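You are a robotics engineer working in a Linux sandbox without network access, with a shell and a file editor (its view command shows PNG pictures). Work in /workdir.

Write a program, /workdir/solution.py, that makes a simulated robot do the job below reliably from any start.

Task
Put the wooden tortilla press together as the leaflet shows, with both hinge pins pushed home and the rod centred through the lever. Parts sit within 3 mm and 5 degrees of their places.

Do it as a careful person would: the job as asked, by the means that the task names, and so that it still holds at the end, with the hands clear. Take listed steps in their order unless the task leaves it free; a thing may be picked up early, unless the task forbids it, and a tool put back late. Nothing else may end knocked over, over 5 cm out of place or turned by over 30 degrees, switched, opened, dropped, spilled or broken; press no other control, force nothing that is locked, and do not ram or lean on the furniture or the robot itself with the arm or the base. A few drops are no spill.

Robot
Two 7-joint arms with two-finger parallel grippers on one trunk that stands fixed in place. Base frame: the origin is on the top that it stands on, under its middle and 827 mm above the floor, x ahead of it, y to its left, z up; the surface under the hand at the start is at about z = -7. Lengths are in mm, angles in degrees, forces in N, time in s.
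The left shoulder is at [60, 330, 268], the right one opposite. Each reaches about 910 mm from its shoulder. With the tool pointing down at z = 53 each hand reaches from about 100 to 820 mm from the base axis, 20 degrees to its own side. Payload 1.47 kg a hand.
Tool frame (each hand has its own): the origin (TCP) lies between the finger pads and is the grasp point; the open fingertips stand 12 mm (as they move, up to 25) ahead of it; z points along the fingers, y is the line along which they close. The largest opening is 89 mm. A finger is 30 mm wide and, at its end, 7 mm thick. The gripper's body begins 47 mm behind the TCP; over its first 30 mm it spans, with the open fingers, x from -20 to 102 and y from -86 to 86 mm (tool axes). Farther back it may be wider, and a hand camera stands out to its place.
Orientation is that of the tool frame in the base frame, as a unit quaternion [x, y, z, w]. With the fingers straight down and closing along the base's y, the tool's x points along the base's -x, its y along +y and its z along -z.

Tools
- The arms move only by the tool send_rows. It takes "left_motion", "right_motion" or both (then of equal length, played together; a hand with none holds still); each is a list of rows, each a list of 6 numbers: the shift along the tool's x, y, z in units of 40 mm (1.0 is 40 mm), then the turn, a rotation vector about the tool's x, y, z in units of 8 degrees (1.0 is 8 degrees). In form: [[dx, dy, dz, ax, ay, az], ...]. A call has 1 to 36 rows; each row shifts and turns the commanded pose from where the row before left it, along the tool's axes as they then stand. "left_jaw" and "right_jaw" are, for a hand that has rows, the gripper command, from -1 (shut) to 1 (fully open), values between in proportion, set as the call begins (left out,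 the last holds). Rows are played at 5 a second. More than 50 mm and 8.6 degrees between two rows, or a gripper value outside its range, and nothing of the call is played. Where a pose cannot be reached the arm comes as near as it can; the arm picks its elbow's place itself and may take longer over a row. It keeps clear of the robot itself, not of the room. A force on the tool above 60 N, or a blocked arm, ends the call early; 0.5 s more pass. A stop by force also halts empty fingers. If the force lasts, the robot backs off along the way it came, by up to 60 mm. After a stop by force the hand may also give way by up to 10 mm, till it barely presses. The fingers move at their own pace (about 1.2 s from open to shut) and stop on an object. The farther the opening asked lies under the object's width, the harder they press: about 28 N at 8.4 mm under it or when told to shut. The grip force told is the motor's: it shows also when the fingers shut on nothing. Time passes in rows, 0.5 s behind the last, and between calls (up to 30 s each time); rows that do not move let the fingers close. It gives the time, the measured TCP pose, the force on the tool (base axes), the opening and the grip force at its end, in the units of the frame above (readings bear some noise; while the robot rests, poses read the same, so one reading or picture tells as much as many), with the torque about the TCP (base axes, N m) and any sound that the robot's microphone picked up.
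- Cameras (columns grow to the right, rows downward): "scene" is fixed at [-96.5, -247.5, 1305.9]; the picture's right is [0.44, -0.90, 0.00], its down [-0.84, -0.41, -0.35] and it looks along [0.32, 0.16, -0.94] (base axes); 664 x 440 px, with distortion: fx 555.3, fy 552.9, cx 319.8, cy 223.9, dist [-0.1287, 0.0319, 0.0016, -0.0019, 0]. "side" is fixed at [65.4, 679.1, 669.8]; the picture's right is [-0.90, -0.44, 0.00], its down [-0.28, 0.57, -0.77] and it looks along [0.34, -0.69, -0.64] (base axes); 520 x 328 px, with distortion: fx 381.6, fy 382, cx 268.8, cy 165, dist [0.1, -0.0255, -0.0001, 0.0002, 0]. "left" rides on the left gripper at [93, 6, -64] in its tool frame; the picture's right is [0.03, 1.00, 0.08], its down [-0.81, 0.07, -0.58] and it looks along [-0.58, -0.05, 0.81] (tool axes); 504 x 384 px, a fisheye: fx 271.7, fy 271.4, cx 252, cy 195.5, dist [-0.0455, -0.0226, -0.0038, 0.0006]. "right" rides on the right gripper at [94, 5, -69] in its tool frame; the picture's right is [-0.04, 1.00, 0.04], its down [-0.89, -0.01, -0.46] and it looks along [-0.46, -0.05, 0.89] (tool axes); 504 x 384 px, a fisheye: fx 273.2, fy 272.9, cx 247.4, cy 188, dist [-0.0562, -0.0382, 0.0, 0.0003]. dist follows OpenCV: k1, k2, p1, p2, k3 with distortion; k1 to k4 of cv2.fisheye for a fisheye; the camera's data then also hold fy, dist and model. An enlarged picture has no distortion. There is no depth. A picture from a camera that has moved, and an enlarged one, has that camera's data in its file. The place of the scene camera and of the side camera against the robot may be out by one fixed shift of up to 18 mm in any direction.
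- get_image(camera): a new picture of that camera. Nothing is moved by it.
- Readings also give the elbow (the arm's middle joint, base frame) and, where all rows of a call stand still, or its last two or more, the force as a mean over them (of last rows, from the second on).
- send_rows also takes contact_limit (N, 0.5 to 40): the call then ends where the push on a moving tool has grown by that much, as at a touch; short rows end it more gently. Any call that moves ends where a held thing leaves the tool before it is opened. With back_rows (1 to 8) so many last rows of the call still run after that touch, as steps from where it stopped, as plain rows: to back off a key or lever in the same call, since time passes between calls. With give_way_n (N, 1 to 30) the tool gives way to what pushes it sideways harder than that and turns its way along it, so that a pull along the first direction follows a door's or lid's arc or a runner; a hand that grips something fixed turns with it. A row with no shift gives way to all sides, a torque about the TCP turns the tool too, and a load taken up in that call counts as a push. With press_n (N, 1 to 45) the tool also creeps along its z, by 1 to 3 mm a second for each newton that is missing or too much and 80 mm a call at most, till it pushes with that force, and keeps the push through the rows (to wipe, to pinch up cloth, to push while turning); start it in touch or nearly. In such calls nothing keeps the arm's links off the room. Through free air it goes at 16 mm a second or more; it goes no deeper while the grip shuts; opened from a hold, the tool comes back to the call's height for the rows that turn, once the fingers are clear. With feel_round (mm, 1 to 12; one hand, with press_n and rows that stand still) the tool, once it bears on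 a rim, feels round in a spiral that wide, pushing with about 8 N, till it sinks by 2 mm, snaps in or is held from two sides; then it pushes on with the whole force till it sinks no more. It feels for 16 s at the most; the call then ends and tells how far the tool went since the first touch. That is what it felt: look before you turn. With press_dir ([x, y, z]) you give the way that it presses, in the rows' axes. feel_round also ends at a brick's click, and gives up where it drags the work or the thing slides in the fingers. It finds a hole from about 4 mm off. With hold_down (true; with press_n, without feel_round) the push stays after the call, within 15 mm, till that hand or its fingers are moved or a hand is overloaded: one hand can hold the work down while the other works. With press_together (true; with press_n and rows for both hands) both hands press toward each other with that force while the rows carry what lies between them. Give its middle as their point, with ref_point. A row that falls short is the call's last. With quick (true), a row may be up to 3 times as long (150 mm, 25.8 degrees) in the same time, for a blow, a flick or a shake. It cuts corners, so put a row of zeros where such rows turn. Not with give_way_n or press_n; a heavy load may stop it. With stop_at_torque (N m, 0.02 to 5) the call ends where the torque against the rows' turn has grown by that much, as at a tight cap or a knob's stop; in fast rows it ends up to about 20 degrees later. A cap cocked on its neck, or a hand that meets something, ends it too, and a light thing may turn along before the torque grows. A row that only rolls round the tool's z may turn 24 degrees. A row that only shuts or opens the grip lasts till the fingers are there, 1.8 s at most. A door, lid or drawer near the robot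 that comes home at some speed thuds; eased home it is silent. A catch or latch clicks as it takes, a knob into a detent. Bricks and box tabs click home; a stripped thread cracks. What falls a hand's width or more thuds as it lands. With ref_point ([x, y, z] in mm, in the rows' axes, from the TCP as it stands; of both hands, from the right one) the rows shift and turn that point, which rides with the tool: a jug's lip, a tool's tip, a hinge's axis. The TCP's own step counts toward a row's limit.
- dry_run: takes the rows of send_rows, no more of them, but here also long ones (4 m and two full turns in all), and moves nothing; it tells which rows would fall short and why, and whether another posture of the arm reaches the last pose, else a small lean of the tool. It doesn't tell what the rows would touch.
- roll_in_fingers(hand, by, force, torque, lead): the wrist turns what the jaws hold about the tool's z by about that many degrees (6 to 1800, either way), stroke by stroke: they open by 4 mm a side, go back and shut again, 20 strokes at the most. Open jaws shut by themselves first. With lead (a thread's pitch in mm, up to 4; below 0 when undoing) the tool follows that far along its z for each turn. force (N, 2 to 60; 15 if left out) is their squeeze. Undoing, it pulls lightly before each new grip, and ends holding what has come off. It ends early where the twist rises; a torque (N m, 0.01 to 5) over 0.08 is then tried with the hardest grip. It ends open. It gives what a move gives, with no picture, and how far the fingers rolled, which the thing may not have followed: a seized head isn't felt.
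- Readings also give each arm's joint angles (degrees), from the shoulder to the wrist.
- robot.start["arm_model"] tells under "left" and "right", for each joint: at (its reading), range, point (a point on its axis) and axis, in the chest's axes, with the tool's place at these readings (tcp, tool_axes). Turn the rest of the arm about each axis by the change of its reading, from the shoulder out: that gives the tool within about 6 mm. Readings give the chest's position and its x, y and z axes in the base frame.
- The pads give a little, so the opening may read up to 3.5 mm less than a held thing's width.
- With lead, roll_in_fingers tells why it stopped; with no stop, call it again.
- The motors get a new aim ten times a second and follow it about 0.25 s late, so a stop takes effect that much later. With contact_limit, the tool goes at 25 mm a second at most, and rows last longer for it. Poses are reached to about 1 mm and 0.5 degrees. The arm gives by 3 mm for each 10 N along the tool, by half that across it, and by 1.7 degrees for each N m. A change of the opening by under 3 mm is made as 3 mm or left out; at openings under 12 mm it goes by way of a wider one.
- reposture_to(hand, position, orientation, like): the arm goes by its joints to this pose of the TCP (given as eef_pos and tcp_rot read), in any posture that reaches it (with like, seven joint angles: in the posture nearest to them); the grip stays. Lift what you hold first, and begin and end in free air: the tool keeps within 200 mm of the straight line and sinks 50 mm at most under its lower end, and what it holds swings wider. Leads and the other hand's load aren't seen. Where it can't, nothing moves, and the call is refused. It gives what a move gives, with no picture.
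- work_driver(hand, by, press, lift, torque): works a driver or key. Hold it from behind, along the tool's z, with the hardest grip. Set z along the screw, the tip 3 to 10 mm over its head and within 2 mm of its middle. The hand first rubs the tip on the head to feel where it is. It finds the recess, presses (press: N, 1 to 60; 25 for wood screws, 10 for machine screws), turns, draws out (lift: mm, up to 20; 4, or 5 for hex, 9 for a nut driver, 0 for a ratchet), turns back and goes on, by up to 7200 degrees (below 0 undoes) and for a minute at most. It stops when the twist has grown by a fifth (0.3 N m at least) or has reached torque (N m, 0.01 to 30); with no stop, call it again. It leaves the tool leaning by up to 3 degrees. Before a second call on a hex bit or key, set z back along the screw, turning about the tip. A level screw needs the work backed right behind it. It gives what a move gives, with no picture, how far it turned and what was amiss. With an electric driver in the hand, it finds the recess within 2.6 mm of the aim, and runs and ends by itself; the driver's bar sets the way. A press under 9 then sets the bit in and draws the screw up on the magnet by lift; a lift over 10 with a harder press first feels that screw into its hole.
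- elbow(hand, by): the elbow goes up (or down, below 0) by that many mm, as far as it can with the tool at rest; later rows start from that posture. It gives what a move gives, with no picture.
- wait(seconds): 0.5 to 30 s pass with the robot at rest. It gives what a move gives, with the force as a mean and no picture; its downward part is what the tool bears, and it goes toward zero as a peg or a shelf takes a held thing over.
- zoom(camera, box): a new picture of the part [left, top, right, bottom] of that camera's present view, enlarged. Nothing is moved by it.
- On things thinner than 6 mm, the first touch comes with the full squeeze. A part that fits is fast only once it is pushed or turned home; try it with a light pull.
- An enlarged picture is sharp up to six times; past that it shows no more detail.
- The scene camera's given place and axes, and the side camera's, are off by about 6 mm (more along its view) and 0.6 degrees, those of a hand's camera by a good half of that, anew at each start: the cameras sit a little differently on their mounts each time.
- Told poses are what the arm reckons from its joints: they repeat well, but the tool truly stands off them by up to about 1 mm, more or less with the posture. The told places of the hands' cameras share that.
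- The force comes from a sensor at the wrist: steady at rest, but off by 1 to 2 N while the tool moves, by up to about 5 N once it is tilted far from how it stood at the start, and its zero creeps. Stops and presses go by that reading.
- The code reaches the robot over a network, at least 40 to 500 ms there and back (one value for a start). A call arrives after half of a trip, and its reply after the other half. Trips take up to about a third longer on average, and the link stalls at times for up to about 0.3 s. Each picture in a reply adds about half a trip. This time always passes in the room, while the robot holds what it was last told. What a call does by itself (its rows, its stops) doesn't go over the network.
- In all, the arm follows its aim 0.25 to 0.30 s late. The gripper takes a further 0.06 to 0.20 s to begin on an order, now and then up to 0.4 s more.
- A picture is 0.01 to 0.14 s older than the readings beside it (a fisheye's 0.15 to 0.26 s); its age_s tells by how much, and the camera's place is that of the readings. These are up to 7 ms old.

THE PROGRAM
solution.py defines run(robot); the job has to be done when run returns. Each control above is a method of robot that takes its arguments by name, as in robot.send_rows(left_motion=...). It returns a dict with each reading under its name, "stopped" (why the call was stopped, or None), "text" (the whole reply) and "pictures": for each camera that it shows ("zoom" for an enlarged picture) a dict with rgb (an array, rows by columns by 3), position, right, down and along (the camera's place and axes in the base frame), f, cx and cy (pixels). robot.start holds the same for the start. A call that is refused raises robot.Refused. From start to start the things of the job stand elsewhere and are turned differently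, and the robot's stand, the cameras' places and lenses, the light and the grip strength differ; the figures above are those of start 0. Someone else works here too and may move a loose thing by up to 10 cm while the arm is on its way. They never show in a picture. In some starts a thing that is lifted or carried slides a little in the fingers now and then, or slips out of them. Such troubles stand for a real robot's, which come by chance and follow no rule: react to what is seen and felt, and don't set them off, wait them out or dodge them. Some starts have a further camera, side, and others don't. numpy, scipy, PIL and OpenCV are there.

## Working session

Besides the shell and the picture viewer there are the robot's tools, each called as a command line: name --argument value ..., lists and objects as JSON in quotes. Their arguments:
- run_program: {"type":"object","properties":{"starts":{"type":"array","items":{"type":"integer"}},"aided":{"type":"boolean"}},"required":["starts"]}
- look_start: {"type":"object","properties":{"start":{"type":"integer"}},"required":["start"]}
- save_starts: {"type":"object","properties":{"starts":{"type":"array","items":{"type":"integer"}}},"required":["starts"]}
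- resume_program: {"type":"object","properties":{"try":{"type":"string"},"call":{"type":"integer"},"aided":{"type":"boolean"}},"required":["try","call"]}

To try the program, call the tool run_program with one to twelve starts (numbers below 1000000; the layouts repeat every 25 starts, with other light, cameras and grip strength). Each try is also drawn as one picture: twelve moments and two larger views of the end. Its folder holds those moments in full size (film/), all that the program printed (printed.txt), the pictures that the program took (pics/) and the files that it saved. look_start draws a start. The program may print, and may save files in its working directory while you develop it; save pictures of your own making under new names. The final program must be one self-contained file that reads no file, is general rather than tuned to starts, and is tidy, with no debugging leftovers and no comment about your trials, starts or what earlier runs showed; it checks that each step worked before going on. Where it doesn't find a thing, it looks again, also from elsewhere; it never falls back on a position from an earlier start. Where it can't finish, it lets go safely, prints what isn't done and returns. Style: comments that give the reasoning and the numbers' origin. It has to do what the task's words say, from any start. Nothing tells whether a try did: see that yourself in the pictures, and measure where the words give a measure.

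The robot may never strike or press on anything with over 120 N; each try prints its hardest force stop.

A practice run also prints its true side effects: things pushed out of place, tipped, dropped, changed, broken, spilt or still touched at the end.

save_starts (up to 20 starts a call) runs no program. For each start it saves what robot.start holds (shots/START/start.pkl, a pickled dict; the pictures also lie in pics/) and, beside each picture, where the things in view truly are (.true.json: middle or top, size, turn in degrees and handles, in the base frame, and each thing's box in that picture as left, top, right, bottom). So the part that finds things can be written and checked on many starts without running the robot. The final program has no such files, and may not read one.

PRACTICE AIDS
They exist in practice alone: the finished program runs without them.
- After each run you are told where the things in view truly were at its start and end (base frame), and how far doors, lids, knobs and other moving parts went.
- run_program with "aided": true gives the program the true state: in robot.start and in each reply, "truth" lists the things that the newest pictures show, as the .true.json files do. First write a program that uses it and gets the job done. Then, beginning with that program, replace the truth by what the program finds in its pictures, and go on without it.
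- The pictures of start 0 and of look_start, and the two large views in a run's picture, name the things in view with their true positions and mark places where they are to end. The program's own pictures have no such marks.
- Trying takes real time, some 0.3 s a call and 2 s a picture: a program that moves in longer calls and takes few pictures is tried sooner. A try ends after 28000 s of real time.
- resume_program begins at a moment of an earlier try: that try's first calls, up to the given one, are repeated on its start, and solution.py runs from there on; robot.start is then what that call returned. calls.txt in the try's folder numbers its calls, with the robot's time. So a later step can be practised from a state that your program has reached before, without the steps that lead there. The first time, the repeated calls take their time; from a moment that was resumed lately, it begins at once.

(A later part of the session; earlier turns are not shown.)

```bash
cd /workdir && cat src/d_vision.py
```

```text
# ---------------------------------------------------------------------------
# Fitting shapes to the edges in pictures
# ---------------------------------------------------------------------------

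def camera_pose(picture):
    axes = np.stack([picture["right"], picture["down"], picture["along"]], 1)
    return pose(Rotation.from_matrix(axes).as_matrix(), picture["position"])


class View:
    """An enlarged (so undistorted) picture from a hand's camera."""

    # Brightness and two colour differences of the logarithm: shade drops out of the last
    # two, and they count double because the wood's grain is mostly in the first.
    MIX = np.array([[0.3, 0.5, 0.2], [2.0, -2.0, 0.0], [0.0, 1.2, -1.2]], np.float32)
    LOG = np.log(np.arange(256, dtype=np.float32) + 15)  # the 15 damps the noise in the dark

    def __init__(self, picture, T, near=(), cast=0.0):
        self.T, self.near, self.f = T, list(near), picture["f"]  # near: the gripper and its load
        self.centre = np.array([picture["cx"], picture["cy"]]) - 0.5  # told from the pixel's corner
        self.rgb, self.cast = np.ascontiguousarray(picture["rgb"], np.uint8), np.float32(cast)

    def pixels(self, points):
        p = carry(inv(self.T), points)
        return p[..., :2] / np.maximum(p[..., 2:], 1.0) * self.f + self.centre

    def shows(self, points, others=()):
        """Which points are in the frame and hidden neither by the hand nor by a thing."""
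        uv = self.pixels(points)
        seen = ((uv > 5) & (uv < np.array(self.rgb.shape[1::-1]) - 6)).all(1)
        seen[seen] = ~hidden(points[seen], self.T[:3, 3], self.near + list(others))
        return seen

    def sample(self, uv):
        grid = uv.reshape(len(uv), -1, 2).astype(np.float32)
        rgb = cv2.remap(self.rgb, grid, None, cv2.INTER_LINEAR, borderMode=cv2.BORDER_REPLICATE)
        return cv2.transform(cv2.LUT(rgb, self.LOG), self.MIX).reshape(uv.shape[:-1] + (3,)) - self.cast


def paints(colours):
    """How red and how grey (steel, paper) colours are, 0 to 1. The first colour difference exceeds
    the second by at most 0.9 in wood and at least 1.1 in the red paint; no wood is colourless."""
    red = np.clip(0.5 + (colours[..., 1] - colours[..., 2] - 1.0) / 0.4, 0, 1)
    grey = np.clip(1.5 - (np.abs(colours[..., 1]) / 2 + np.abs(colours[..., 2])) / 0.25, 0, 1)
    return np.stack([red, grey], -1)


class Evidence:
    """For points on a shape's outline, how sharp an edge the pictures show at each
    distance across it."""

    def __init__(self, shape, T, views, reach, others=(), most=260):
        self.bin = min(0.1, reach / 30)
        self.across = np.arange(-round(reach / self.bin), round(reach / self.bin) + 1) * self.bin
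        parts = [self._look(shape, T, view, reach, others, most) for view in views]
        parts = [p for p in parts if p] or [(np.empty((0, 3)),) * 2 + (np.empty(0), np.empty((0, len(self.across))))]
        self.points, self.normals, self.pixel, self.edges = (np.concatenate(p) for p in zip(*parts))

    def _look(self, shape, T, view, reach, others, most):
        eye = carry(inv(T), view.T[:3, 3])
        lines = shape.outline(eye)
        lines = lines[view.shows(carry(T, lines[:, :3]), others)]
        normals = np.cross(unit(lines[:, :3] - eye), lines[:, 3:])
        keep = np.flatnonzero(np.linalg.norm(normals, axis=1) > 0.25)  # not seen end on
        if len(keep) < 6:
            return None
        keep = keep[np.linspace(0, len(keep) - 1, min(most, len(keep))).astype(int)]
        points, normals = lines[keep, :3], unit(normals[keep])
        uv = view.pixels(carry(T, points))
        along = unit(view.pixels(carry(T, points + 0.1 * lines[keep, 3:])) - uv)
        across = along[:, ::-1] * [1, -1]
        per_mm = ((view.pixels(carry(T, points + 0.1 * normals)) - uv) * across).sum(1) / 0.1
        across, pixel = across * np.sign(per_mm)[:, None], 1 / np.abs(per_mm)
        span = int(reach / pixel.min()) + 7
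        grid = uv[:, None, None] + np.arange(-span, span + 1)[:, None, None] * across[:, None, None] \
            + np.arange(-3, 4, 1.5)[:, None] * along[:, None, None]
        profile = view.sample(grid).mean(2)
        # Grain and shadows are soft: what is as steep at three times the blur is no edge.
        fine, soft = (np.linalg.norm(gaussian_filter1d(profile, blur, axis=1, order=1, mode="nearest"), axis=2)
                      for blur in (0.9, 2.7))
        before, here, after = fine[:, :-2], fine[:, 1:-1], fine[:, 2:]
        i, k = np.nonzero((here >= before) & (here > after))
        bend = np.minimum(before[i, k] - 2 * here[i, k] + after[i, k], -1e-9)
        place = (k + 1 - span + 0.5 * (before[i, k] - after[i, k]) / bend) * pixel[i]
        sharp = np.maximum(here[i, k] - soft[i, k + 1], 0) ** 2
        column = np.round((place - self.across[0]) / self.bin).astype(int)
        inside = (column >= 0) & (column < len(self.across))
        edges = np.zeros((len(points), len(self.across)), np.float32)
        edges[i[inside], column[inside]] = (sharp / (sharp + 0.02 ** 2))[inside]  # half at a 10 % step
        return points, normals, pixel, edges

    def slopes(self, about):
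        """How far each point moves across its edge per mm, per degree and per % of size."""
        arm = self.points - about
        return np.c_[self.normals, np.radians(np.cross(arm, self.normals)), (arm * self.normals).sum(1) / 100]

    def near(self, tolerance):
        return maximum_filter1d(self.edges, 2 * round(tolerance / self.bin) + 1, axis=1)

    def score(self, tolerance):
        """The share of the outline that lies on edges, less the share that would by chance; and
        the same for its worse half by corners, which is low where only a side or two happen to fit."""
        if len(self.points) < 15:
            return 0.0, 0.0
        near = self.near(tolerance)
        chance = near[:, np.abs(self.across) > 2 * tolerance].mean()
        on_edge = (near[:, len(self.across) // 2] - chance) / (1 - chance)
        corner = (self.points > self.points.mean(0)) @ (1, 2, 4)
        by_corner = np.bincount(corner, on_edge)[corner] / np.bincount(corner)[corner]
        return float(on_edge.mean()), float(np.sort(by_corner)[:len(corner) // 2].mean())

    def search(self, slopes, random):
        """The step, in units of its spread, that puts most points on edges: a cloud of
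        guesses that is drawn together round its best."""
        some = np.linspace(0, len(slopes) - 1, min(450, len(slopes))).astype(int)
        moves = (slopes[some] / self.bin).astype(np.float32)
        size = np.sqrt((slopes ** 2).sum(1).mean())
        guesses = random.normal(size=(4000, slopes.shape[1]))
        guesses[0] = 0
        for scatter in (0.4, 0.25, 0.15, 0.08, 0.04):
            tolerance = max(0.6 * scatter * size, 0.7 * np.median(self.pixel))
            table = gaussian_filter1d(self.near(tolerance)[some], tolerance / self.bin / 2, axis=1)
            table[:, [0, -1]] = table.mean(1, keepdims=True)
            columns = guesses.astype(np.float32) @ moves.T + len(self.across) / 2
            columns = np.clip(columns, 0, len(self.across) - 1).astype(np.int32)
            merit = table[np.arange(len(some)), columns].mean(1) - 0.002 * (guesses ** 2).sum(1)
            best = guesses[np.argsort(-merit)[:40]]
            guesses = np.repeat(best, 30, 0)
            guesses += scatter * random.normal(size=guesses.shape) * random.random((len(guesses), 1))
        return best[0]

    def settle(self, slopes, step, home, window):
        """Robust least squares from `step` onto the nearest edges, held lightly at `home`."""
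        rows = np.arange(len(slopes))
        for narrow in (1.0, 0.7, 0.5, 0.4):
            width = np.maximum(window * narrow, self.pixel)
            off = self.across - (slopes @ step)[:, None]
            column = (self.edges * np.exp(-0.5 * (off / width[:, None]) ** 2)).argmax(1)
            found, sharp = self.across[column], self.edges[rows, column]
            for _ in range(3):
                # Neighbouring points err alike, so each counts as if good to 0.5 mm + 2 pixels.
                weight = sharp / (1 + ((found - slopes @ step) / width) ** 2) ** 2 / (0.5 + 2 * self.pixel) ** 2
                step = np.linalg.solve((slopes.T * weight) @ slopes + np.eye(len(step)),
                                       (slopes.T * weight) @ found + home)
        return step


def freedom(T, frame, shifts, turns, size=0.0):
    """Spreads (mm along and degrees about the axes of `frame`, % of size) as the columns
    of the steps that a shape at pose T may take."""
    axes = T[:3, :3].T @ frame[:3, :3]
    steps = np.zeros((7, 7))
    steps[:3, :3], steps[3:6, 3:6], steps[6, 6] = axes * shifts, axes * turns, size
    return steps


Fit = namedtuple("Fit", "T score worse_half paint size")
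FOUND = 0.4  # from near by, a shape that is there scores 0.5 to 0.9, one that is not under 0.35
PAINTED = 0.1  # the least vote on its paint, which runs from -1 to 1


def painted(shape, T):
    """The points at which a shape at a pose shows paint, and which. Steel on end mirrors the table instead."""
    shown = shape.paint[(shape.paint[:, 3] == RED) | (abs(T[2, 0]) < 0.6)]
    return carry(T, shown[:, :3]), shown[:, 3].astype(int)


def paint_votes(points, paint, views, others):
    """For each point the views' votes on whether it shows its paint (1) or not (-1), and how many
    were cast. Red that is seen against another red thing proves nothing."""
    votes, voters, reds = np.zeros(len(points)), 0, [t for t in others if t.kind in ("pin", "lever")]
    for view in views if len(points) else ():
        eye = view.T[:3, 3]
        seen = view.shows(points, others) & ~((paint == RED) & hidden(2 * points - eye, eye, reds))
        votes += seen * (2 * paints(view.sample(view.pixels(points)))[np.arange(len(points)), paint] - 1)
        voters += seen.sum()
    return votes, voters


def fit(shape, T, views, spread, others=(), about=(0, 0, 0), tolerance=0.6, search=True, most=260):
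    """Move a shape from pose T, within `spread` about its point `about`, onto the edges in
    the views. Gives its pose, its scores (0 chance, 1 all edges there) and a size factor."""
    random = np.random.default_rng(0)
    gone, about, size = np.zeros(spread.shape[1]), np.array(about, float), 1.0
    for rough in ([True] if search else []) + [False]:
        reach = 5 * tolerance + (3 * np.abs(spread[:3]).max() + 1.5 * np.abs(spread[3:6]).max()) * rough
        seen = Evidence(shape, T, views, reach, others, most)
        if len(seen.points) < 15:
            return Fit(T, 0.0, 0.0, 0.0, 1.0)
        slopes = seen.slopes(about) @ spread
        step = seen.search(slopes, random) if rough else np.r_[np.zeros(len(gone) - 1), gone[-1]]
        step = seen.settle(slopes, step, -np.r_[gone[:-1], 0], 1.6 * tolerance)
        move = spread @ step
        T, size = T @ pose(at=about) @ nudge(move) @ pose(at=-about), 1 + move[6] / 100
        gone = np.r_[gone[:-1] + step[:-1], step[-1]]
    votes, voters = paint_votes(*painted(shape, T), views, others)
    score, worse_half = Evidence(shape, T, views, 6 * tolerance, others, most).score(tolerance)
    paint = votes.sum() / max(voters, 1)
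    score += 0.15 * paint  # shiny steel has soft edges
    if not len(votes):  # bare wood has no paint to show; steel on end only just passes
        paint = 2 * PAINTED if len(shape.paint) else 1.0
    return Fit(T, score, worse_half, paint, size)


def fit_firmly(shape, T, views, tight, loose, *args, clearly=0.07, **options):
    """A fit within a tight spread, unless a loose one is clearly better: given room that it
    doesn't need, a shape may settle on the wrong one of two close edges."""
    first = fit(shape, T, views, tight, *args, **options)
    second = fit(shape, T, views, loose, *args, **options)
    return second if second.score > first.score + clearly else first


def lengthwise(shape, T, views, others):
    """A round part's sides fit wherever it is along its axis, so slide its first stripe onto its paint."""
    start, end, paint = shape.paint[0, 0] - 1, shape.paint[11, 0] + 1, int(shape.paint[0, 3])
    slides = np.arange(-50, 50, 0.25)
    votes, _ = paint_votes(carry(T, np.outer(np.arange(start - 50, end + 51, 0.25), X)), paint, views, others)
    merit = np.convolve(votes, np.ones(round((end - start) / 0.25)), "valid")[:len(slides)]
    return T @ shift(slides[np.argmax(gaussian_filter1d(merit, 4) - 0.05 * np.abs(slides))])


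def crosswise(shape, found, views, others, **options):
    """The highlight on steel and the edge of its shadow can pass for its sides. Such a fit lies
    a radius aside and misses the paint, so try from either side of it."""
    aside = 3.5 * unit(np.cross(Z, found.T[:3, 0]))
    fits = [fit(shape, pose(at=side * aside) @ found.T, views, freedom(found.T, pose(), 0.7, (0, 0, 1)), others,
                search=False, **options) for side in (-1, 1) if found.paint < PAINTED]
    return max([found] + [f for f in fits if f.paint > 0.7], key=lambda f: f.score + f.paint / 4)


def end_for_end(shape, T, views, others):
    """A post's body fits either way round, so turn the post if its other end shows more of a tenon."""
    tenon, body = Joinery(1, shape.boxes[1:]), Thing("post", Blocks(shape.boxes[:1]), T)
    turned = T @ pose(at=shape.boxes[0].sum(0)) @ turn(X, 180)
    here, there = (Evidence(tenon, P, views, 5, [body, *others]).score(0.8)[0] for P in (T, turned))
    return turned if there > max(here + 0.15, 0.3) else T
```

```bash
cd /workdir && cat src/h_job.py
```

```text
# ---------------------------------------------------------------------------
# The job
# ---------------------------------------------------------------------------

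# Limits in mm sideways, mm in height (which is seen less well) and degrees; the task's are 3 mm and 5 degrees.
SEATED = np.array([1.7, 2.5, 3.5])  # for a part that has just been put in
IN_PLACE = np.array([2.4, 3, 4.5])  # later on, when the others have shifted it in its play
MOST_MOVES, MOST_SETBACKS = 24, 10  # for each step of the leaflet


def landmarks(things, near=None, within=np.inf):
    """Some points on things' edges as seen from above, and the radius of a ball round them."""
    T = things[0].T
    points = carry(T, Group(things).outline(carry(inv(T), T[:3, 3] + 500 * Z))[:, :3])
    if near is not None:
        points = points[np.linalg.norm(points - near, axis=1) < within]
    points = points[::max(1, len(points) // 60)]
    return points, ball(points, 25)[1]


def seat_mouth(goal, part):
    """The point of a part at its goal, in its own frame, where it has to fit closely."""
    boxes = part.shape.boxes
    if part.kind == "plate":
        return boxes[1].mean(0)
    if part.kind == "lever":
        return np.array([0, boxes[0, 0, 1] + 13, 0])
    way = unit(goal.run)
    return way * (reach(part.shape, way) + 8) - goal.run


class Job:
    def __init__(self, robot):
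        self.robot = robot
        self.hands = [Hand(robot, name) for name in HANDS]
        self.bench = Bench(self.hands)
        self.hand = self.hands[0]  # the one at work
        self.held = None  # the part in its fingers, with the pose at which it lay
        self.unseen = None  # a part that has been moved and not looked at since
        self.lost = True  # whether the bench has to be surveyed before the next move
        self.suspect = False  # whether the mounted parts have to be inspected before the next move
        self.moves, self.setbacks = Counter(), Counter()  # by the kind of part that was due
        self.surveyed = None  # where the base lay at the last survey
        self.asides = itertools.cycle((0, 35, -30))  # no survey repeats the places of the one before

    # -- getting about ------------------------------------------------------

    def swing(self, hand, q):
        """Go to a posture; tells whether there was a way."""
        try:
            if np.abs(q - hand.q).max() > 12 or max(gap(hand.T, hand.arm.tool_at(q))) > 2:
                for posture in Route(self.bench, hand, q).postures():
                    hand.swing(posture)
        except NoWay:
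            note("  NOWAY", hand.name, hand.q.round(), q.round(), traceback.format_exc()[-40:-1])  # dev
            return False
        return True

    def go_above(self, path, load):
        """Swing to above the first pose of a path, in a posture that suits all of it."""
        bench, hand = self.bench, self.hand
        above = bench.aloft(hand, path[0], load)
        for postures, _ in itertools.islice(bench.postures(hand, [above] + path, bench.solids()), 4):
            if self.swing(hand, postures[0]) and hand.reaches(path):
                return postures
        hand.refused.append(above)
        raise NoWay("out of reach")

    def rise(self, hand):
        above = self.bench.aloft(hand, hand.aim, hand.load)
        if above[2, 3] > hand.aim[2, 3] + 3:
            hand.glide(above)

    def lift(self):
        """Lift the load. Where there is room it goes aslant: away from the table's edge, lest it
        fall over that, and from the arms' columns, lest it brush them."""
        bench, hand = self.bench, self.hand
        beside = clearance(hand.solids(hand.aim, hand.width, hand.load), bench.trunk, 25)
        away = bench.inward(hand.aim[:3, 3]) + 3 * (25 - beside) * X
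        things = np.concatenate([thing.solids() for thing in bench.things()])
        for slant in (away, 0.4 * away) if np.linalg.norm(away) > 20 else ():
            ends = [raised(hand.aim, 8), pose(at=slant) @ bench.aloft(hand, hand.aim, hand.load)]
            swept = np.concatenate([hand.solids(T, hand.width, hand.load) for T in np.linspace(*ends, 16)])
            if clearance(swept, things, 5) > 4 and clearance(swept, bench.trunk, 5) > min(4, beside - 1) \
                    and hand.reaches(ends):
                note("  slant", hand.load.kind, round(beside, 1), away, slant)  # dev
                hand.glide(ends[0])
                hand.glide(ends[1])
                break
        self.rise(hand)

    def park(self, hand):
        self.rise(hand)
        return self.swing(hand, hand.parked)

    def use(self, hand):
        """Let one hand have the table to itself: the other waits out to its side."""
        other = self.bench.other(hand)
        if not self.park(other) and not (self.park(hand) and self.park(other)):  # it may be hemmed in
            raise NoWay("an arm cannot get out of the way")
        self.hand = hand

    # -- looking ------------------------------------------------------------

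    def overview(self, hand, aside):
        """Views of a hand's half of the table from 400 mm, overlapping by two thirds. The far
        row is seen leaning outward and the near row inward, which keeps the arm within its reach."""
        self.use(hand)
        views = []
        for row, (x, tilt) in enumerate(((210, 8), (375, 0), (540, -12))):
            for y in (365, 255, 145, 45)[::(-1) ** row]:
                target = np.array([x + aside, hand.side * (y - aside), 0])
                T = turn(Y, tilt) @ turn(X, -8 * hand.side) @ turn(Z, 90 * hand.side) @ DOWN
                T[:3, 3] = target - T[:3, :3] @ (400 * turn(Y, -18)[:3, 2] + hand.mount[:3, 3])
                postures, _ = self.bench.posture(hand, [T], self.bench.solids())
                if postures is not None and self.swing(hand, postures[0]):
                    hand.jaws(Hand.OPEN)
                    hand.rest()
                    if not hand.calibrated:
                        hand.calibrate()
                    views += hand.views(target, 225)
        return views

    def survey(self):
        """Find everything on the table anew; what is missing is looked for from other places too."""
        overviews = []
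        for _ in range(2):
            aside = next(self.asides)
            overviews += [self.overview(hand, aside) for hand in (self.hand, self.bench.other(self.hand))]
            keep_survey(self, overviews)  # dev
            missing = Stocktaking(self.bench, overviews).run()
            note("SURVEY", len(overviews), "missing", missing)  # dev
            if not missing:
                break
        if set(missing) - set(KIT):
            raise Lost(f"the {missing[0]} is nowhere to be seen")
        self.lost, self.unseen, self.surveyed = False, None, self.bench.base.T

    def look(self, points, radius, liked, without):
        """Views of some points from two well-spaced places."""
        hand, views = self.hand, []
        for _ in range(2):
            places = self.bench.viewpoints(hand, points, radius, liked, [view.T[:3, 3] for view in views],
                                           self.bench.things(without))
            if not any(self.swing(hand, q) for q in itertools.islice(places, 8)):
                raise Lost("no place to look from")
            hand.jaws(Hand.OPEN)
            hand.rest()
            views += hand.views(ball(points)[0], radius)
        return views

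    def refit(self, part, views, doubt=3.0, guesses=(), seat=None):
        """Correct a part's pose from views, trying other `guesses` of it too. Heights are told poorly
        from above, so a part that fits about as well flat on the ground, or level with its `seat`,
        is taken to lie so."""
        others, length = self.bench.things([part]), np.ptp(part.shape.boxes, axis=(0, 1)).max()

        def attempt(T, doubt):
            return fit_firmly(part.shape, T, views,
                              freedom(T, pose(), (doubt, doubt, 0.7), np.array([20, 20, 60 * doubt]) / length),
                              freedom(T, pose(), doubt, 70 * doubt / length), others)

        found = max((attempt(T, doubt) for T in [part.T, *guesses]),  # a lever's bore, if on top, is plain to see
                    key=lambda f: f.score - 0.04 * abs(f.T[2, 0]) * (part.kind == "lever"))
        flat = found.T if seat else self.bench.laid_flat(part, upright(part.kind, found.T))
        if max(gap(flat, nearest_form(part.kind, found.T, flat))) > 3.5:
            level = fit(part.shape, flat, views, freedom(flat, pose(), (doubt, doubt, 0.7), (0, 0, 2)), others)
            note("  flat", round(level.score, 2), offset(flat, level.T), "free", round(found.score, 2), offset(flat, found.T))  # dev
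            found = level if level.score > found.score - 0.1 else found
        if part.kind in ROUND:
            found = crosswise(part.shape, found, views, others)
            slid = attempt(lengthwise(part.shape, found.T, views, others), 1.0 if part.kind == "rod" else 3.0)
            found = slid if part.kind == "rod" or slid.score > found.score else found
        if seat:
            T, play = self.bench.lodged(part.kind, found.T, seat), 0.6 * (part.kind == "rod")
            if part.kind in ROUND:
                T = self.bench.lodged(part.kind, lengthwise(part.shape, T, views, others), seat)
            level = fit(part.shape, T, views, freedom(T, T, (1.2, 1.2, play), (0, play, 70 / length + play)), others)
            note("  level", round(level.score, 2), offset(T, level.T), "free", round(found.score, 2), offset(T, found.T))  # dev
            found = level if level.score > found.score - 0.1 else found
        note("refit", part.kind, len(views), round(found.score, 2), round(found.paint, 2), offset(part.T, found.T))  # dev
        show("refit", views, [part.at(found.T)], others)  # dev
        if found.score < FOUND or found.paint < PAINTED - 0.6 * (found.score > 0.6):  # glare may wash it out
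            self.bench.doubted.append(part.at(part.T))
            raise Lost(f"the {part.kind} is not where it was")
        part.T = end_for_end(part.shape, found.T, views, others) if "post" in part.kind else upright(part.kind, found.T)

    def refit_press(self, views, about, doubt=3.0):
        """Correct the pose of the base, and all that is mounted on it, from views. As the parts
        shift in their play, the base alone has the last word where two views show it."""
        bench = self.bench

        def attempt(things, doubt):
            T = bench.base.T
            spread = freedom(T, pose(), (doubt, doubt, doubt / 2), (0, 0, doubt / 4))
            options = dict(others=bench.things(things), about=carry(inv(T), about), most=450)
            if len(views) > 1:
                return fit(Group(things), T, views, spread, **options)
            level = freedom(T, pose(), (1.2, 1.2, 0.15), (0, 0, 0.3))  # one view hardly tells the height
            return fit_firmly(Group(things), T, views, level, spread, clearly=0.1, **options)

        found = attempt(bench.press, doubt)
        note("refit press", len(views), round(found.score, 2), offset(pose(bench.base.T[:3, :3], about), found.T @ inv(bench.base.T) @ pose(bench.base.T[:3, :3], about)))  # dev
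        show("press", views, [t.at(found.T @ inv(bench.base.T) @ t.T) for t in bench.press], bench.things(bench.press))  # dev
        if found.score < FOUND - 0.1:
            raise Lost("the base is not where it was")
        bench.put_press(found.T)
        found = attempt([bench.base], 1.2)
        if len(views) > 1 and found.score > FOUND:
            note("  base alone", round(found.score, 2), offset(bench.base.T, found.T))  # dev
            bench.put_press(found.T)
        self.lost |= gap(self.surveyed, bench.base.T)[0] > 5  # the board and all on it may have slid along

    def glance(self, mouth):
        """With a load in hand, refit the press from the part of it that the camera sees nearest to a point."""
        bench, hand = self.bench, self.hand
        eye, T = (hand.T @ hand.mount)[:3, 3], bench.base.T
        points = carry(T, Group(bench.press).outline(carry(inv(T), eye))[::8, :3])
        points = points[~hidden(points, eye, hand.in_sight(hand.T))]
        points = points[[hand.window(hand.T, point, 8)[1] > 0.99 for point in points]]
        distances = np.linalg.norm(points - mouth, axis=1)
        points = points[distances < distances.min(initial=np.inf) + 60]
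        note("  glance", len(points))  # dev
        views = hand.views(*ball(points, 15)) if len(points) > 10 else []
        if views:
            self.refit_press(views, mouth, 2.0)

    def refit_load(self):
        """See how the part sits in the fingers, and tell whether that is still about as it was
        taken. The pads let it sag along their plane and swing about their middle."""
        hand, load = self.hand, self.hand.load
        hand.rest()
        points = carry(hand.T @ load.T, load.shape.outline(carry(inv(load.T), hand.mount[:3, 3]))[:, :3])
        if hidden(points, (hand.T @ hand.mount)[:3, 3], self.bench.loose).mean() > 0.3:
            return True  # a tall post is in the way, so the look from higher up has to do
        views = hand.views(*((carry(hand.T, (45, 0, 25)), 100) if load.kind in FLAT else ball(points, 14)))
        if load.kind in FLAT:
            views += hand.views(carry(hand.T, (-50, 0, 10)), 80)
        for view in views:
            view.T, view.near = hand.mount, [gripper_in_sight(pose(), hand.width + 1)]
        pads, plumb = shift(z=15), turn(Y, np.degrees(np.arctan2(-hand.T[2, 0], -hand.T[2, 2])))
        shape = ByItsEnds(load.shape) if load.kind == "rod" else load.shape
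        tight = ((0.7, 0.4, 0.3), (0.2, 0.2, 0.5)) if load.kind in ROUND else ((0.3, 0.2, 0.3), 0.2)

        def attempt(swing, sag):
            # One view tells distance poorly, so the pose from the grasp stands unless the part has slid.
            T = pose(at=sag * plumb[:3, 2]) @ pads @ turn(Y, swing) @ inv(pads) @ load.T
            return fit_firmly(shape, T, views, freedom(T, pose(), *tight, 0.7),
                              freedom(T, plumb, (0.7, 0.4, 3), (0.5, 0.8 if load.kind in ROUND else 3, 0.7), 0.7),
                              about=carry(inv(T), pads[:3, 3]), tolerance=0.4, most=400,
                              clearly=0.17 if "post" in load.kind else 0.07)  # a mortise passes for a tenon

        found = attempt(0, 0)
        if found.score < FOUND + 0.15:
            found = max([found] + [attempt(swing, sag) for swing in range(-32, 33, 8) for sag in (2, 8)],
                        key=lambda f: f.score - gap(f.T, load.T)[1] / 300)
        note("in hand", load.kind, round(found.score, 2), round(found.size, 3), offset(pads, found.T @ inv(load.T) @ pads))  # dev
        show("hand", views, [load.at(found.T)], [])  # dev
        steady = found.score > FOUND - 0.1 and gap(found.T, load.T)[1] < 10
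        if found.score > FOUND - 0.1:
            load.T = found.T
        return steady

    def check(self, part):
< truncated lines 267-296 >
...   pick = part.T @ grasp.T
        hand.jaws(move.opening)
        self.go_above([pick], part.at(inv(grasp.T)))
        above = hand.aim
        over = extent(part.solids())[1] + 12 - extent(placed(pick, finger_boxes(move.opening)))[0]
        hand.lower(backed(pick, over))
        hand.rest()
        last = hand.views(carry(pick, (0, 0, 15)), 55)
        self.refit(part, views + last, 1.0)
        if Evidence(part.shape, part.T, last, 5, bench.things([part])).score(0.9)[0] < FOUND / 2:
            raise Lost(f"the {part.kind} has been moved")
        pick = part.T @ grasp.T
        hand.refused.append(above)  # a grasp that fails from here on is not tried again
        hand.glide(backed(pick, over - 7))
        hand.lower(pick)
        hand.jaws(0)
        if not -4 < hand.width - grasp.width < 2:
            hand.jaws(move.opening)
            raise Lost(f"the fingers missed the {part.kind}")
        hand.refused.pop()
        # The pads centre the part between them; in their plane it stays where it was.
        hand.load = part.at(nudge(offset(hand.T, pick) * [1, 0, 1, 0, 1, 0]) @ inv(grasp.T))
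        hand.load_width, self.held = hand.width, part
        bench.loose.remove(part)

    def let_go(self):
        hand, part = self.hand, self.held
        part.T = upright(part.kind, hand.T @ hand.load.T)
        hand.load, self.unseen = None, part
        self.bench.loose.append(part)
        hand.jaws(hand.width + 10)
        hand.glide(backed(hand.aim, 35))
        self.rise(hand)

    @contextlib.contextmanager
    def held_down(self, goal, postures):
        """A pin takes 6 to 20 N and the press slides at about 6, so meanwhile the other
        hand presses it down, giving way sideways so as not to drag it."""
        if goal.seat.kind != "pin":
            yield
            return
        helper = self.bench.other(self.hand)
        helper.jaws(0)
        for _, q, T in itertools.islice(Planner(self.bench, []).brace(self.hand, goal, postures), 8):
            if self.swing(helper, q) and helper.reaches([T]):
                break
        else:
            self.hand.refused.append(self.hand.arm.tool_at(postures[0]))
            raise NoWay("the other hand cannot hold the press")
        note("BRACE", helper.name, T[:3, 3], round(lean(T)))  # dev
        helper.lower(raised(T, 8))
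        helper.press(-Z, 38, 17, give_way_n=2, hold_down=True)
        try:
            if abs(helper.T[2, 3] - T[2, 3]) > 10:
                raise Lost("the other hand missed the press")
            yield
        finally:
            helper.press(-Z, 1, 10, give_way_n=2)
            self.use(self.hand)

    def insert(self, goal, feeling):
        """Move the load along the last stretch to its goal; tells whether it went in."""
        hand, kind = self.hand, self.held.kind
        way, length = unit(goal.run), np.linalg.norm(goal.run)
        start, mouth, inside, end = (goal.T @ pose(at=by * way) @ inv(hand.load.T)
                                     for by in (-length, 4 - length, 14 - length, 0 if kind == "rod" else 2))
        forward = goal.T[:3, :3] @ way

        def advance(aside):
            if kind == "pin":  # 7 mm in, or if it bears a light pull, it can be pushed on from behind
                if hand.drive(end, 22) < length - 15:
                    return True
                hand.glide(mouth, 5, contact_limit=4)
                return bool(hand.stopped)
            if kind == "rod":  # once through the post, so is the rod
                return hand.coax(end, 2.5) or (hand.T - start)[:3, 3] @ forward > 30
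            for limit in (4, 8, 12):  # passing a chamfer may take more than the first
                hand.glide(aside @ end, 8, contact_limit=limit)
                if (end - hand.T)[:3, 3] @ forward < 5.5:
                    return True
            return False

        # Plate and lever have a millimetre to spare on either side, no chamfer, and tilt in the fingers
        # from about 5 N on. So they touch lightly here and there till they pass.
        for by in (0, 1.3, -1.3, 2.6, -2.6) if kind in FLAT else (0,):
            aside = pose(at=by * goal.T[:3, 0])
            hand.glide(aside @ mouth)
            if kind in FLAT:
                hand.glide(aside @ inside, 3, contact_limit=2)
            if not hand.stopped and advance(aside):
                return True
            if feeling and "post" in kind:  # the other parts would be levered out of the fingers
                hand.press(forward, 8, 2, feel_round=5)
                if advance(pose(at=(hand.T - mouth)[:3, 3] * (1, 1, 0))):
                    return True
            hand.glide(aside @ mouth, 15)
        hand.glide(start, 15)
        return False

    def transfer(self, move):
        """Bring a part to its goal. A seat is looked at beforehand, while the hand is free to turn."""
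        bench, hand, part, goal = self.bench, move.hand, move.part, move.goal
        if not goal.seat:
            if not hand.load:
                self.take(move)
                self.lift()
            return self.set_down(goal)
        on_base, mouth = inv(bench.base.T) @ goal.T, carry(goal.T, seat_mouth(goal, part))
        views = self.look(*landmarks(bench.press, mouth, 110 if part.kind == "plate" else 60),
                          way_in(goal)[0] @ move.grasp.T, bench.press)
        self.refit_press(views, mouth)
        self.take(move)
        if bench.locked(part) or part.kind in FLAT and (bench.misfit(part, goal.seat) < (7, 2.5, 5)).all():  # a shove
            hand.glide(bench.base.T @ on_base @ inv(hand.load.T), 4, contact_limit=4)
            return self.let_go()
        self.lift()

        def aim(at_seat=True):
            if not self.refit_load():
                raise Trouble(f"the {part.kind} has turned in the fingers")
            if at_seat:
                self.glance(mouth)
            return goal._replace(T=bench.base.T @ on_base)

        postures = self.go_above([T @ inv(hand.load.T) for T in way_in(goal)], hand.load)
        goal = aim()
        hand.lower(way_in(goal)[0] @ inv(hand.load.T))
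        with self.held_down(goal, postures):
            for feeling in (False, True):
                if self.insert(aim(part.kind != "plate"), feeling):  # the plate now hides its seat
                    return self.let_go()
            self.rise(hand)
            raise Trouble(f"the {part.kind} does not go in")

    def set_down(self, goal):
        """Lower the load till it bears. What stops it well above its place is no ground to leave it on."""
        hand = self.hand
        self.go_above([T @ inv(hand.load.T) for T in way_in(goal)], hand.load)
        above, steady = hand.aim, self.refit_load()
        T = goal.T @ inv(hand.load.T)
        hand.glide(self.bench.aloft(hand, T, hand.load))
        hand.glide(raised(T, 12), 25, contact_limit=6)
        if steady and hand.T[2, 3] > T[2, 3] + 25:
            hand.refused.append(above)
            raise Lost(f"something is in the {self.held.kind}'s way")
        hand.glide(raised(T, -4), 6, contact_limit=4)
        self.let_go()

    def push(self, move):
        """Push a part that is stuck in its bore on with the shut fingers; a pin, till its head bears."""
        hand, part, goal = self.hand, move.part, move.goal
        start, _, end = path = [T @ move.grasp.T for T in way_in(goal)]
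        forward = goal.T[:3, 0] * np.sign(goal.run[0])
        hand.jaws(0)
        with self.held_down(goal, self.go_above(path, part.at(inv(move.grasp.T)))):
            self.unseen = part
            hand.glide(start, 20, contact_limit=3)
            if hand.stopped:
                raise Trouble(f"the fingers came down on the {part.kind}")
            if part.kind == "pin":
                home = hand.drive(pose(at=3 * forward) @ end, min(28 + 4 * self.setbacks["pin"], 44)) < 7
            else:  # the rod's end clings to the fingers, which lift it into line within 8 mm, lest it jam
                lined_up = pose(at=min(0, 15 - (end - start)[:3, 3] @ forward) * forward) @ end
                hand.glide(pose(at=6.5 * forward) @ start, 5, contact_limit=2)
                home = hand.coax(lined_up, 3) and (gap(lined_up, end)[0] < 0.5 or hand.coax(end, 3))
            part.T = pose(at=-max(0, (end - hand.T)[:3, 3] @ forward) * forward) @ goal.T
            hand.glide(pose(at=-6 * forward) @ hand.aim)
            self.rise(hand)
        if not home:
            raise Trouble(f"the {part.kind} sticks")

    def slide(self, move):
        """Draw a part along under the fingertips, which hold better than its ground does."""
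        hand, run = self.hand, move.goal.T[:3, :3] @ move.goal.run
        self.confirm(move)
        start = move.part.T @ move.grasp.T
        hand.jaws(move.grasp.width)
        self.go_above([start, pose(at=run) @ start], move.part.at(inv(move.grasp.T)))
        hand.refused.append(hand.aim)  # if the part stays where it is, another way is tried
        hand.lower(raised(start, 8))
        self.lost = True  # it may turn or roll on the way
        hand.glide(raised(start, -3), 6, contact_limit=2)
        hand.glide(raised(hand.aim, -1.5))  # the arm's give makes 5 N of that
        hand.glide(pose(at=run) @ hand.aim, 12, contact_limit=10)
        self.rise(hand)

    # -- the leaflet's steps ------------------------------------------------

    def leniency(self, part):
        """A misfit that many moves do not mend is rather in the measurement."""
        return np.clip(0.25 * (self.moves[part.kind] - self.setbacks[part.kind] - 3 * KIT[part.kind]), 0, 1.5)

    def empty(self, seats):
        """The seats that are not filled yet. Loose parts found seated join the press."""
        bench = self.bench
        for part, seat in itertools.product(list(bench.loose), seats):
            if part.kind == seat.kind and (bench.misfit(part, seat) < SEATED + self.leniency(part)).all():
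                bench.loose.remove(part)
                bench.press.append(part)
        return [seat for seat in seats if not any(bench.engaged(part, seat) for part in bench.press)]

    def plan(self, seats, whim):
        """The next move. Nothing is put aside for a part that has not been seen from near by."""
        move = Planner(self.bench, seats, whim).next_move()
        if move.part.kind == seats[0].kind:
            return move
        for part in self.bench.loose:
            if part.kind == seats[0].kind:
                self.hand = self.hands[int(part.T[1, 3] < 0)]
                self.check(part)
        return Planner(self.bench, seats, whim).next_move()

    def make(self, move):
        note("MOVE", move.part.kind, move.hand.name, round(move.cost, 2), (move.part.T @ move.grasp.T)[:3, 3], "->", move.goal.T[:3, 3], bool(move.goal.seat), "lean", round(lean(move.part.T @ move.grasp.T)), round(lean(move.goal.T @ move.grasp.T)), move.grasp.T[:3, 3], move.grasp.T[:3, 0], move.opening)  # dev
        self.bench.detours[move.part.kind] += not move.goal.seat
        self.use(move.hand)
        if move.grasp.pinch:
            self.transfer(move)
        elif move.goal.seat:
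            self.push(move)
        else:
            self.slide(move)

    def inspect(self):
        """Measure every mounted part; what has left its place counts as loose again."""
        bench, views = self.bench, []
        self.use(self.hand)
        for y in (110, -110):
            points, radius = landmarks(bench.press, carry(bench.base.T, (0, y, 40)), 115)
            views += self.look(points, radius, self.hand.aim, bench.press)
        self.refit_press(views, bench.base.T[:3, 3])
        for part in bench.press[1:]:
            seat = bench.seat_of(part)
            bench.press.remove(part)  # if it is not found, the survey will look for it
            self.refit(part, views, 1.5, seat=seat)
            note("SEEN finally", part.kind, bench.misfit(part, seat))  # dev
            in_place = (bench.misfit(part, seat) < IN_PLACE + self.leniency(part)).all()
            (bench.press if in_place else bench.loose).append(part)
        self.suspect = False

    def work(self):
        """Move by move through the leaflet, starting afresh from what the cameras show after each setback."""
        due = "base"
        while self.moves[due] <= MOST_MOVES:
            try:
                for hand in self.hands:
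                    hand.rest()
                    self.rise(hand)
                whim = 0.5 * max(0, self.setbacks[due] - 1)
                if self.hand.load:  # it would be in the camera's way
                    self.make(Planner(self.bench, [], whim).put_back(self.hand, self.held))
                if self.lost:
                    self.survey()
                if self.unseen:
                    self.check(self.unseen)
                self.suspect |= not self.undone()
                if self.suspect:
                    self.inspect()
                if not self.undone():
                    return
                if self.lost:
                    continue
                seats, *_ = self.undone().values()
                whim, due = whim * (seats[0].kind == due), seats[0].kind
                self.moves[due] += 1
                self.make(self.plan(seats, whim))
            except Trouble as trouble:
                note("TROUBLE", repr(trouble))  # dev
                self.setbacks[due] += 1
                self.lost |= isinstance(trouble, Lost)
                self.suspect = self.setbacks[due] % 3 == 0
                if self.setbacks[due] > MOST_SETBACKS:
                    raise
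        raise Trouble(f"the {due} does not get to its place")

    def withdraw(self):
        """Leave with empty hands, clear of the work. A load for which no place can be
        planned is lowered where it is, till it bears."""
        hand = self.hand
        with contextlib.suppress(Trouble):
            if hand.load:
                self.rise(hand)
                self.set_down(Planner(self.bench, []).put_back(hand, self.held).goal)
        with contextlib.suppress(Trouble):
            if hand.load:
                lowest = extent(hand.solids(hand.aim, hand.width, hand.load))[0]
                hand.glide(raised(hand.aim, self.bench.table - lowest - 3), 25, contact_limit=4)
                self.let_go()
        for hand in (self.hand, self.bench.other(self.hand)):
            with contextlib.suppress(Trouble):
                self.park(hand)

    def undone(self):
        """The steps that are not done, each with its empty seats."""
        steps = leaflet_steps(self.bench.scale)
        return {step: empty for step, seats in steps.items() if (empty := self.empty(seats))}


def run(robot):
    job = Job(robot)
    try:
        try:
            job.work()
        finally:
            job.withdraw()
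    except (Trouble, robot.Refused) as trouble:
        print("Gave up:", trouble)
        print("Not done:", "; ".join(job.undone()) or "the last check of the finished press")
    note("DONE", list(job.undone()))  # dev
```

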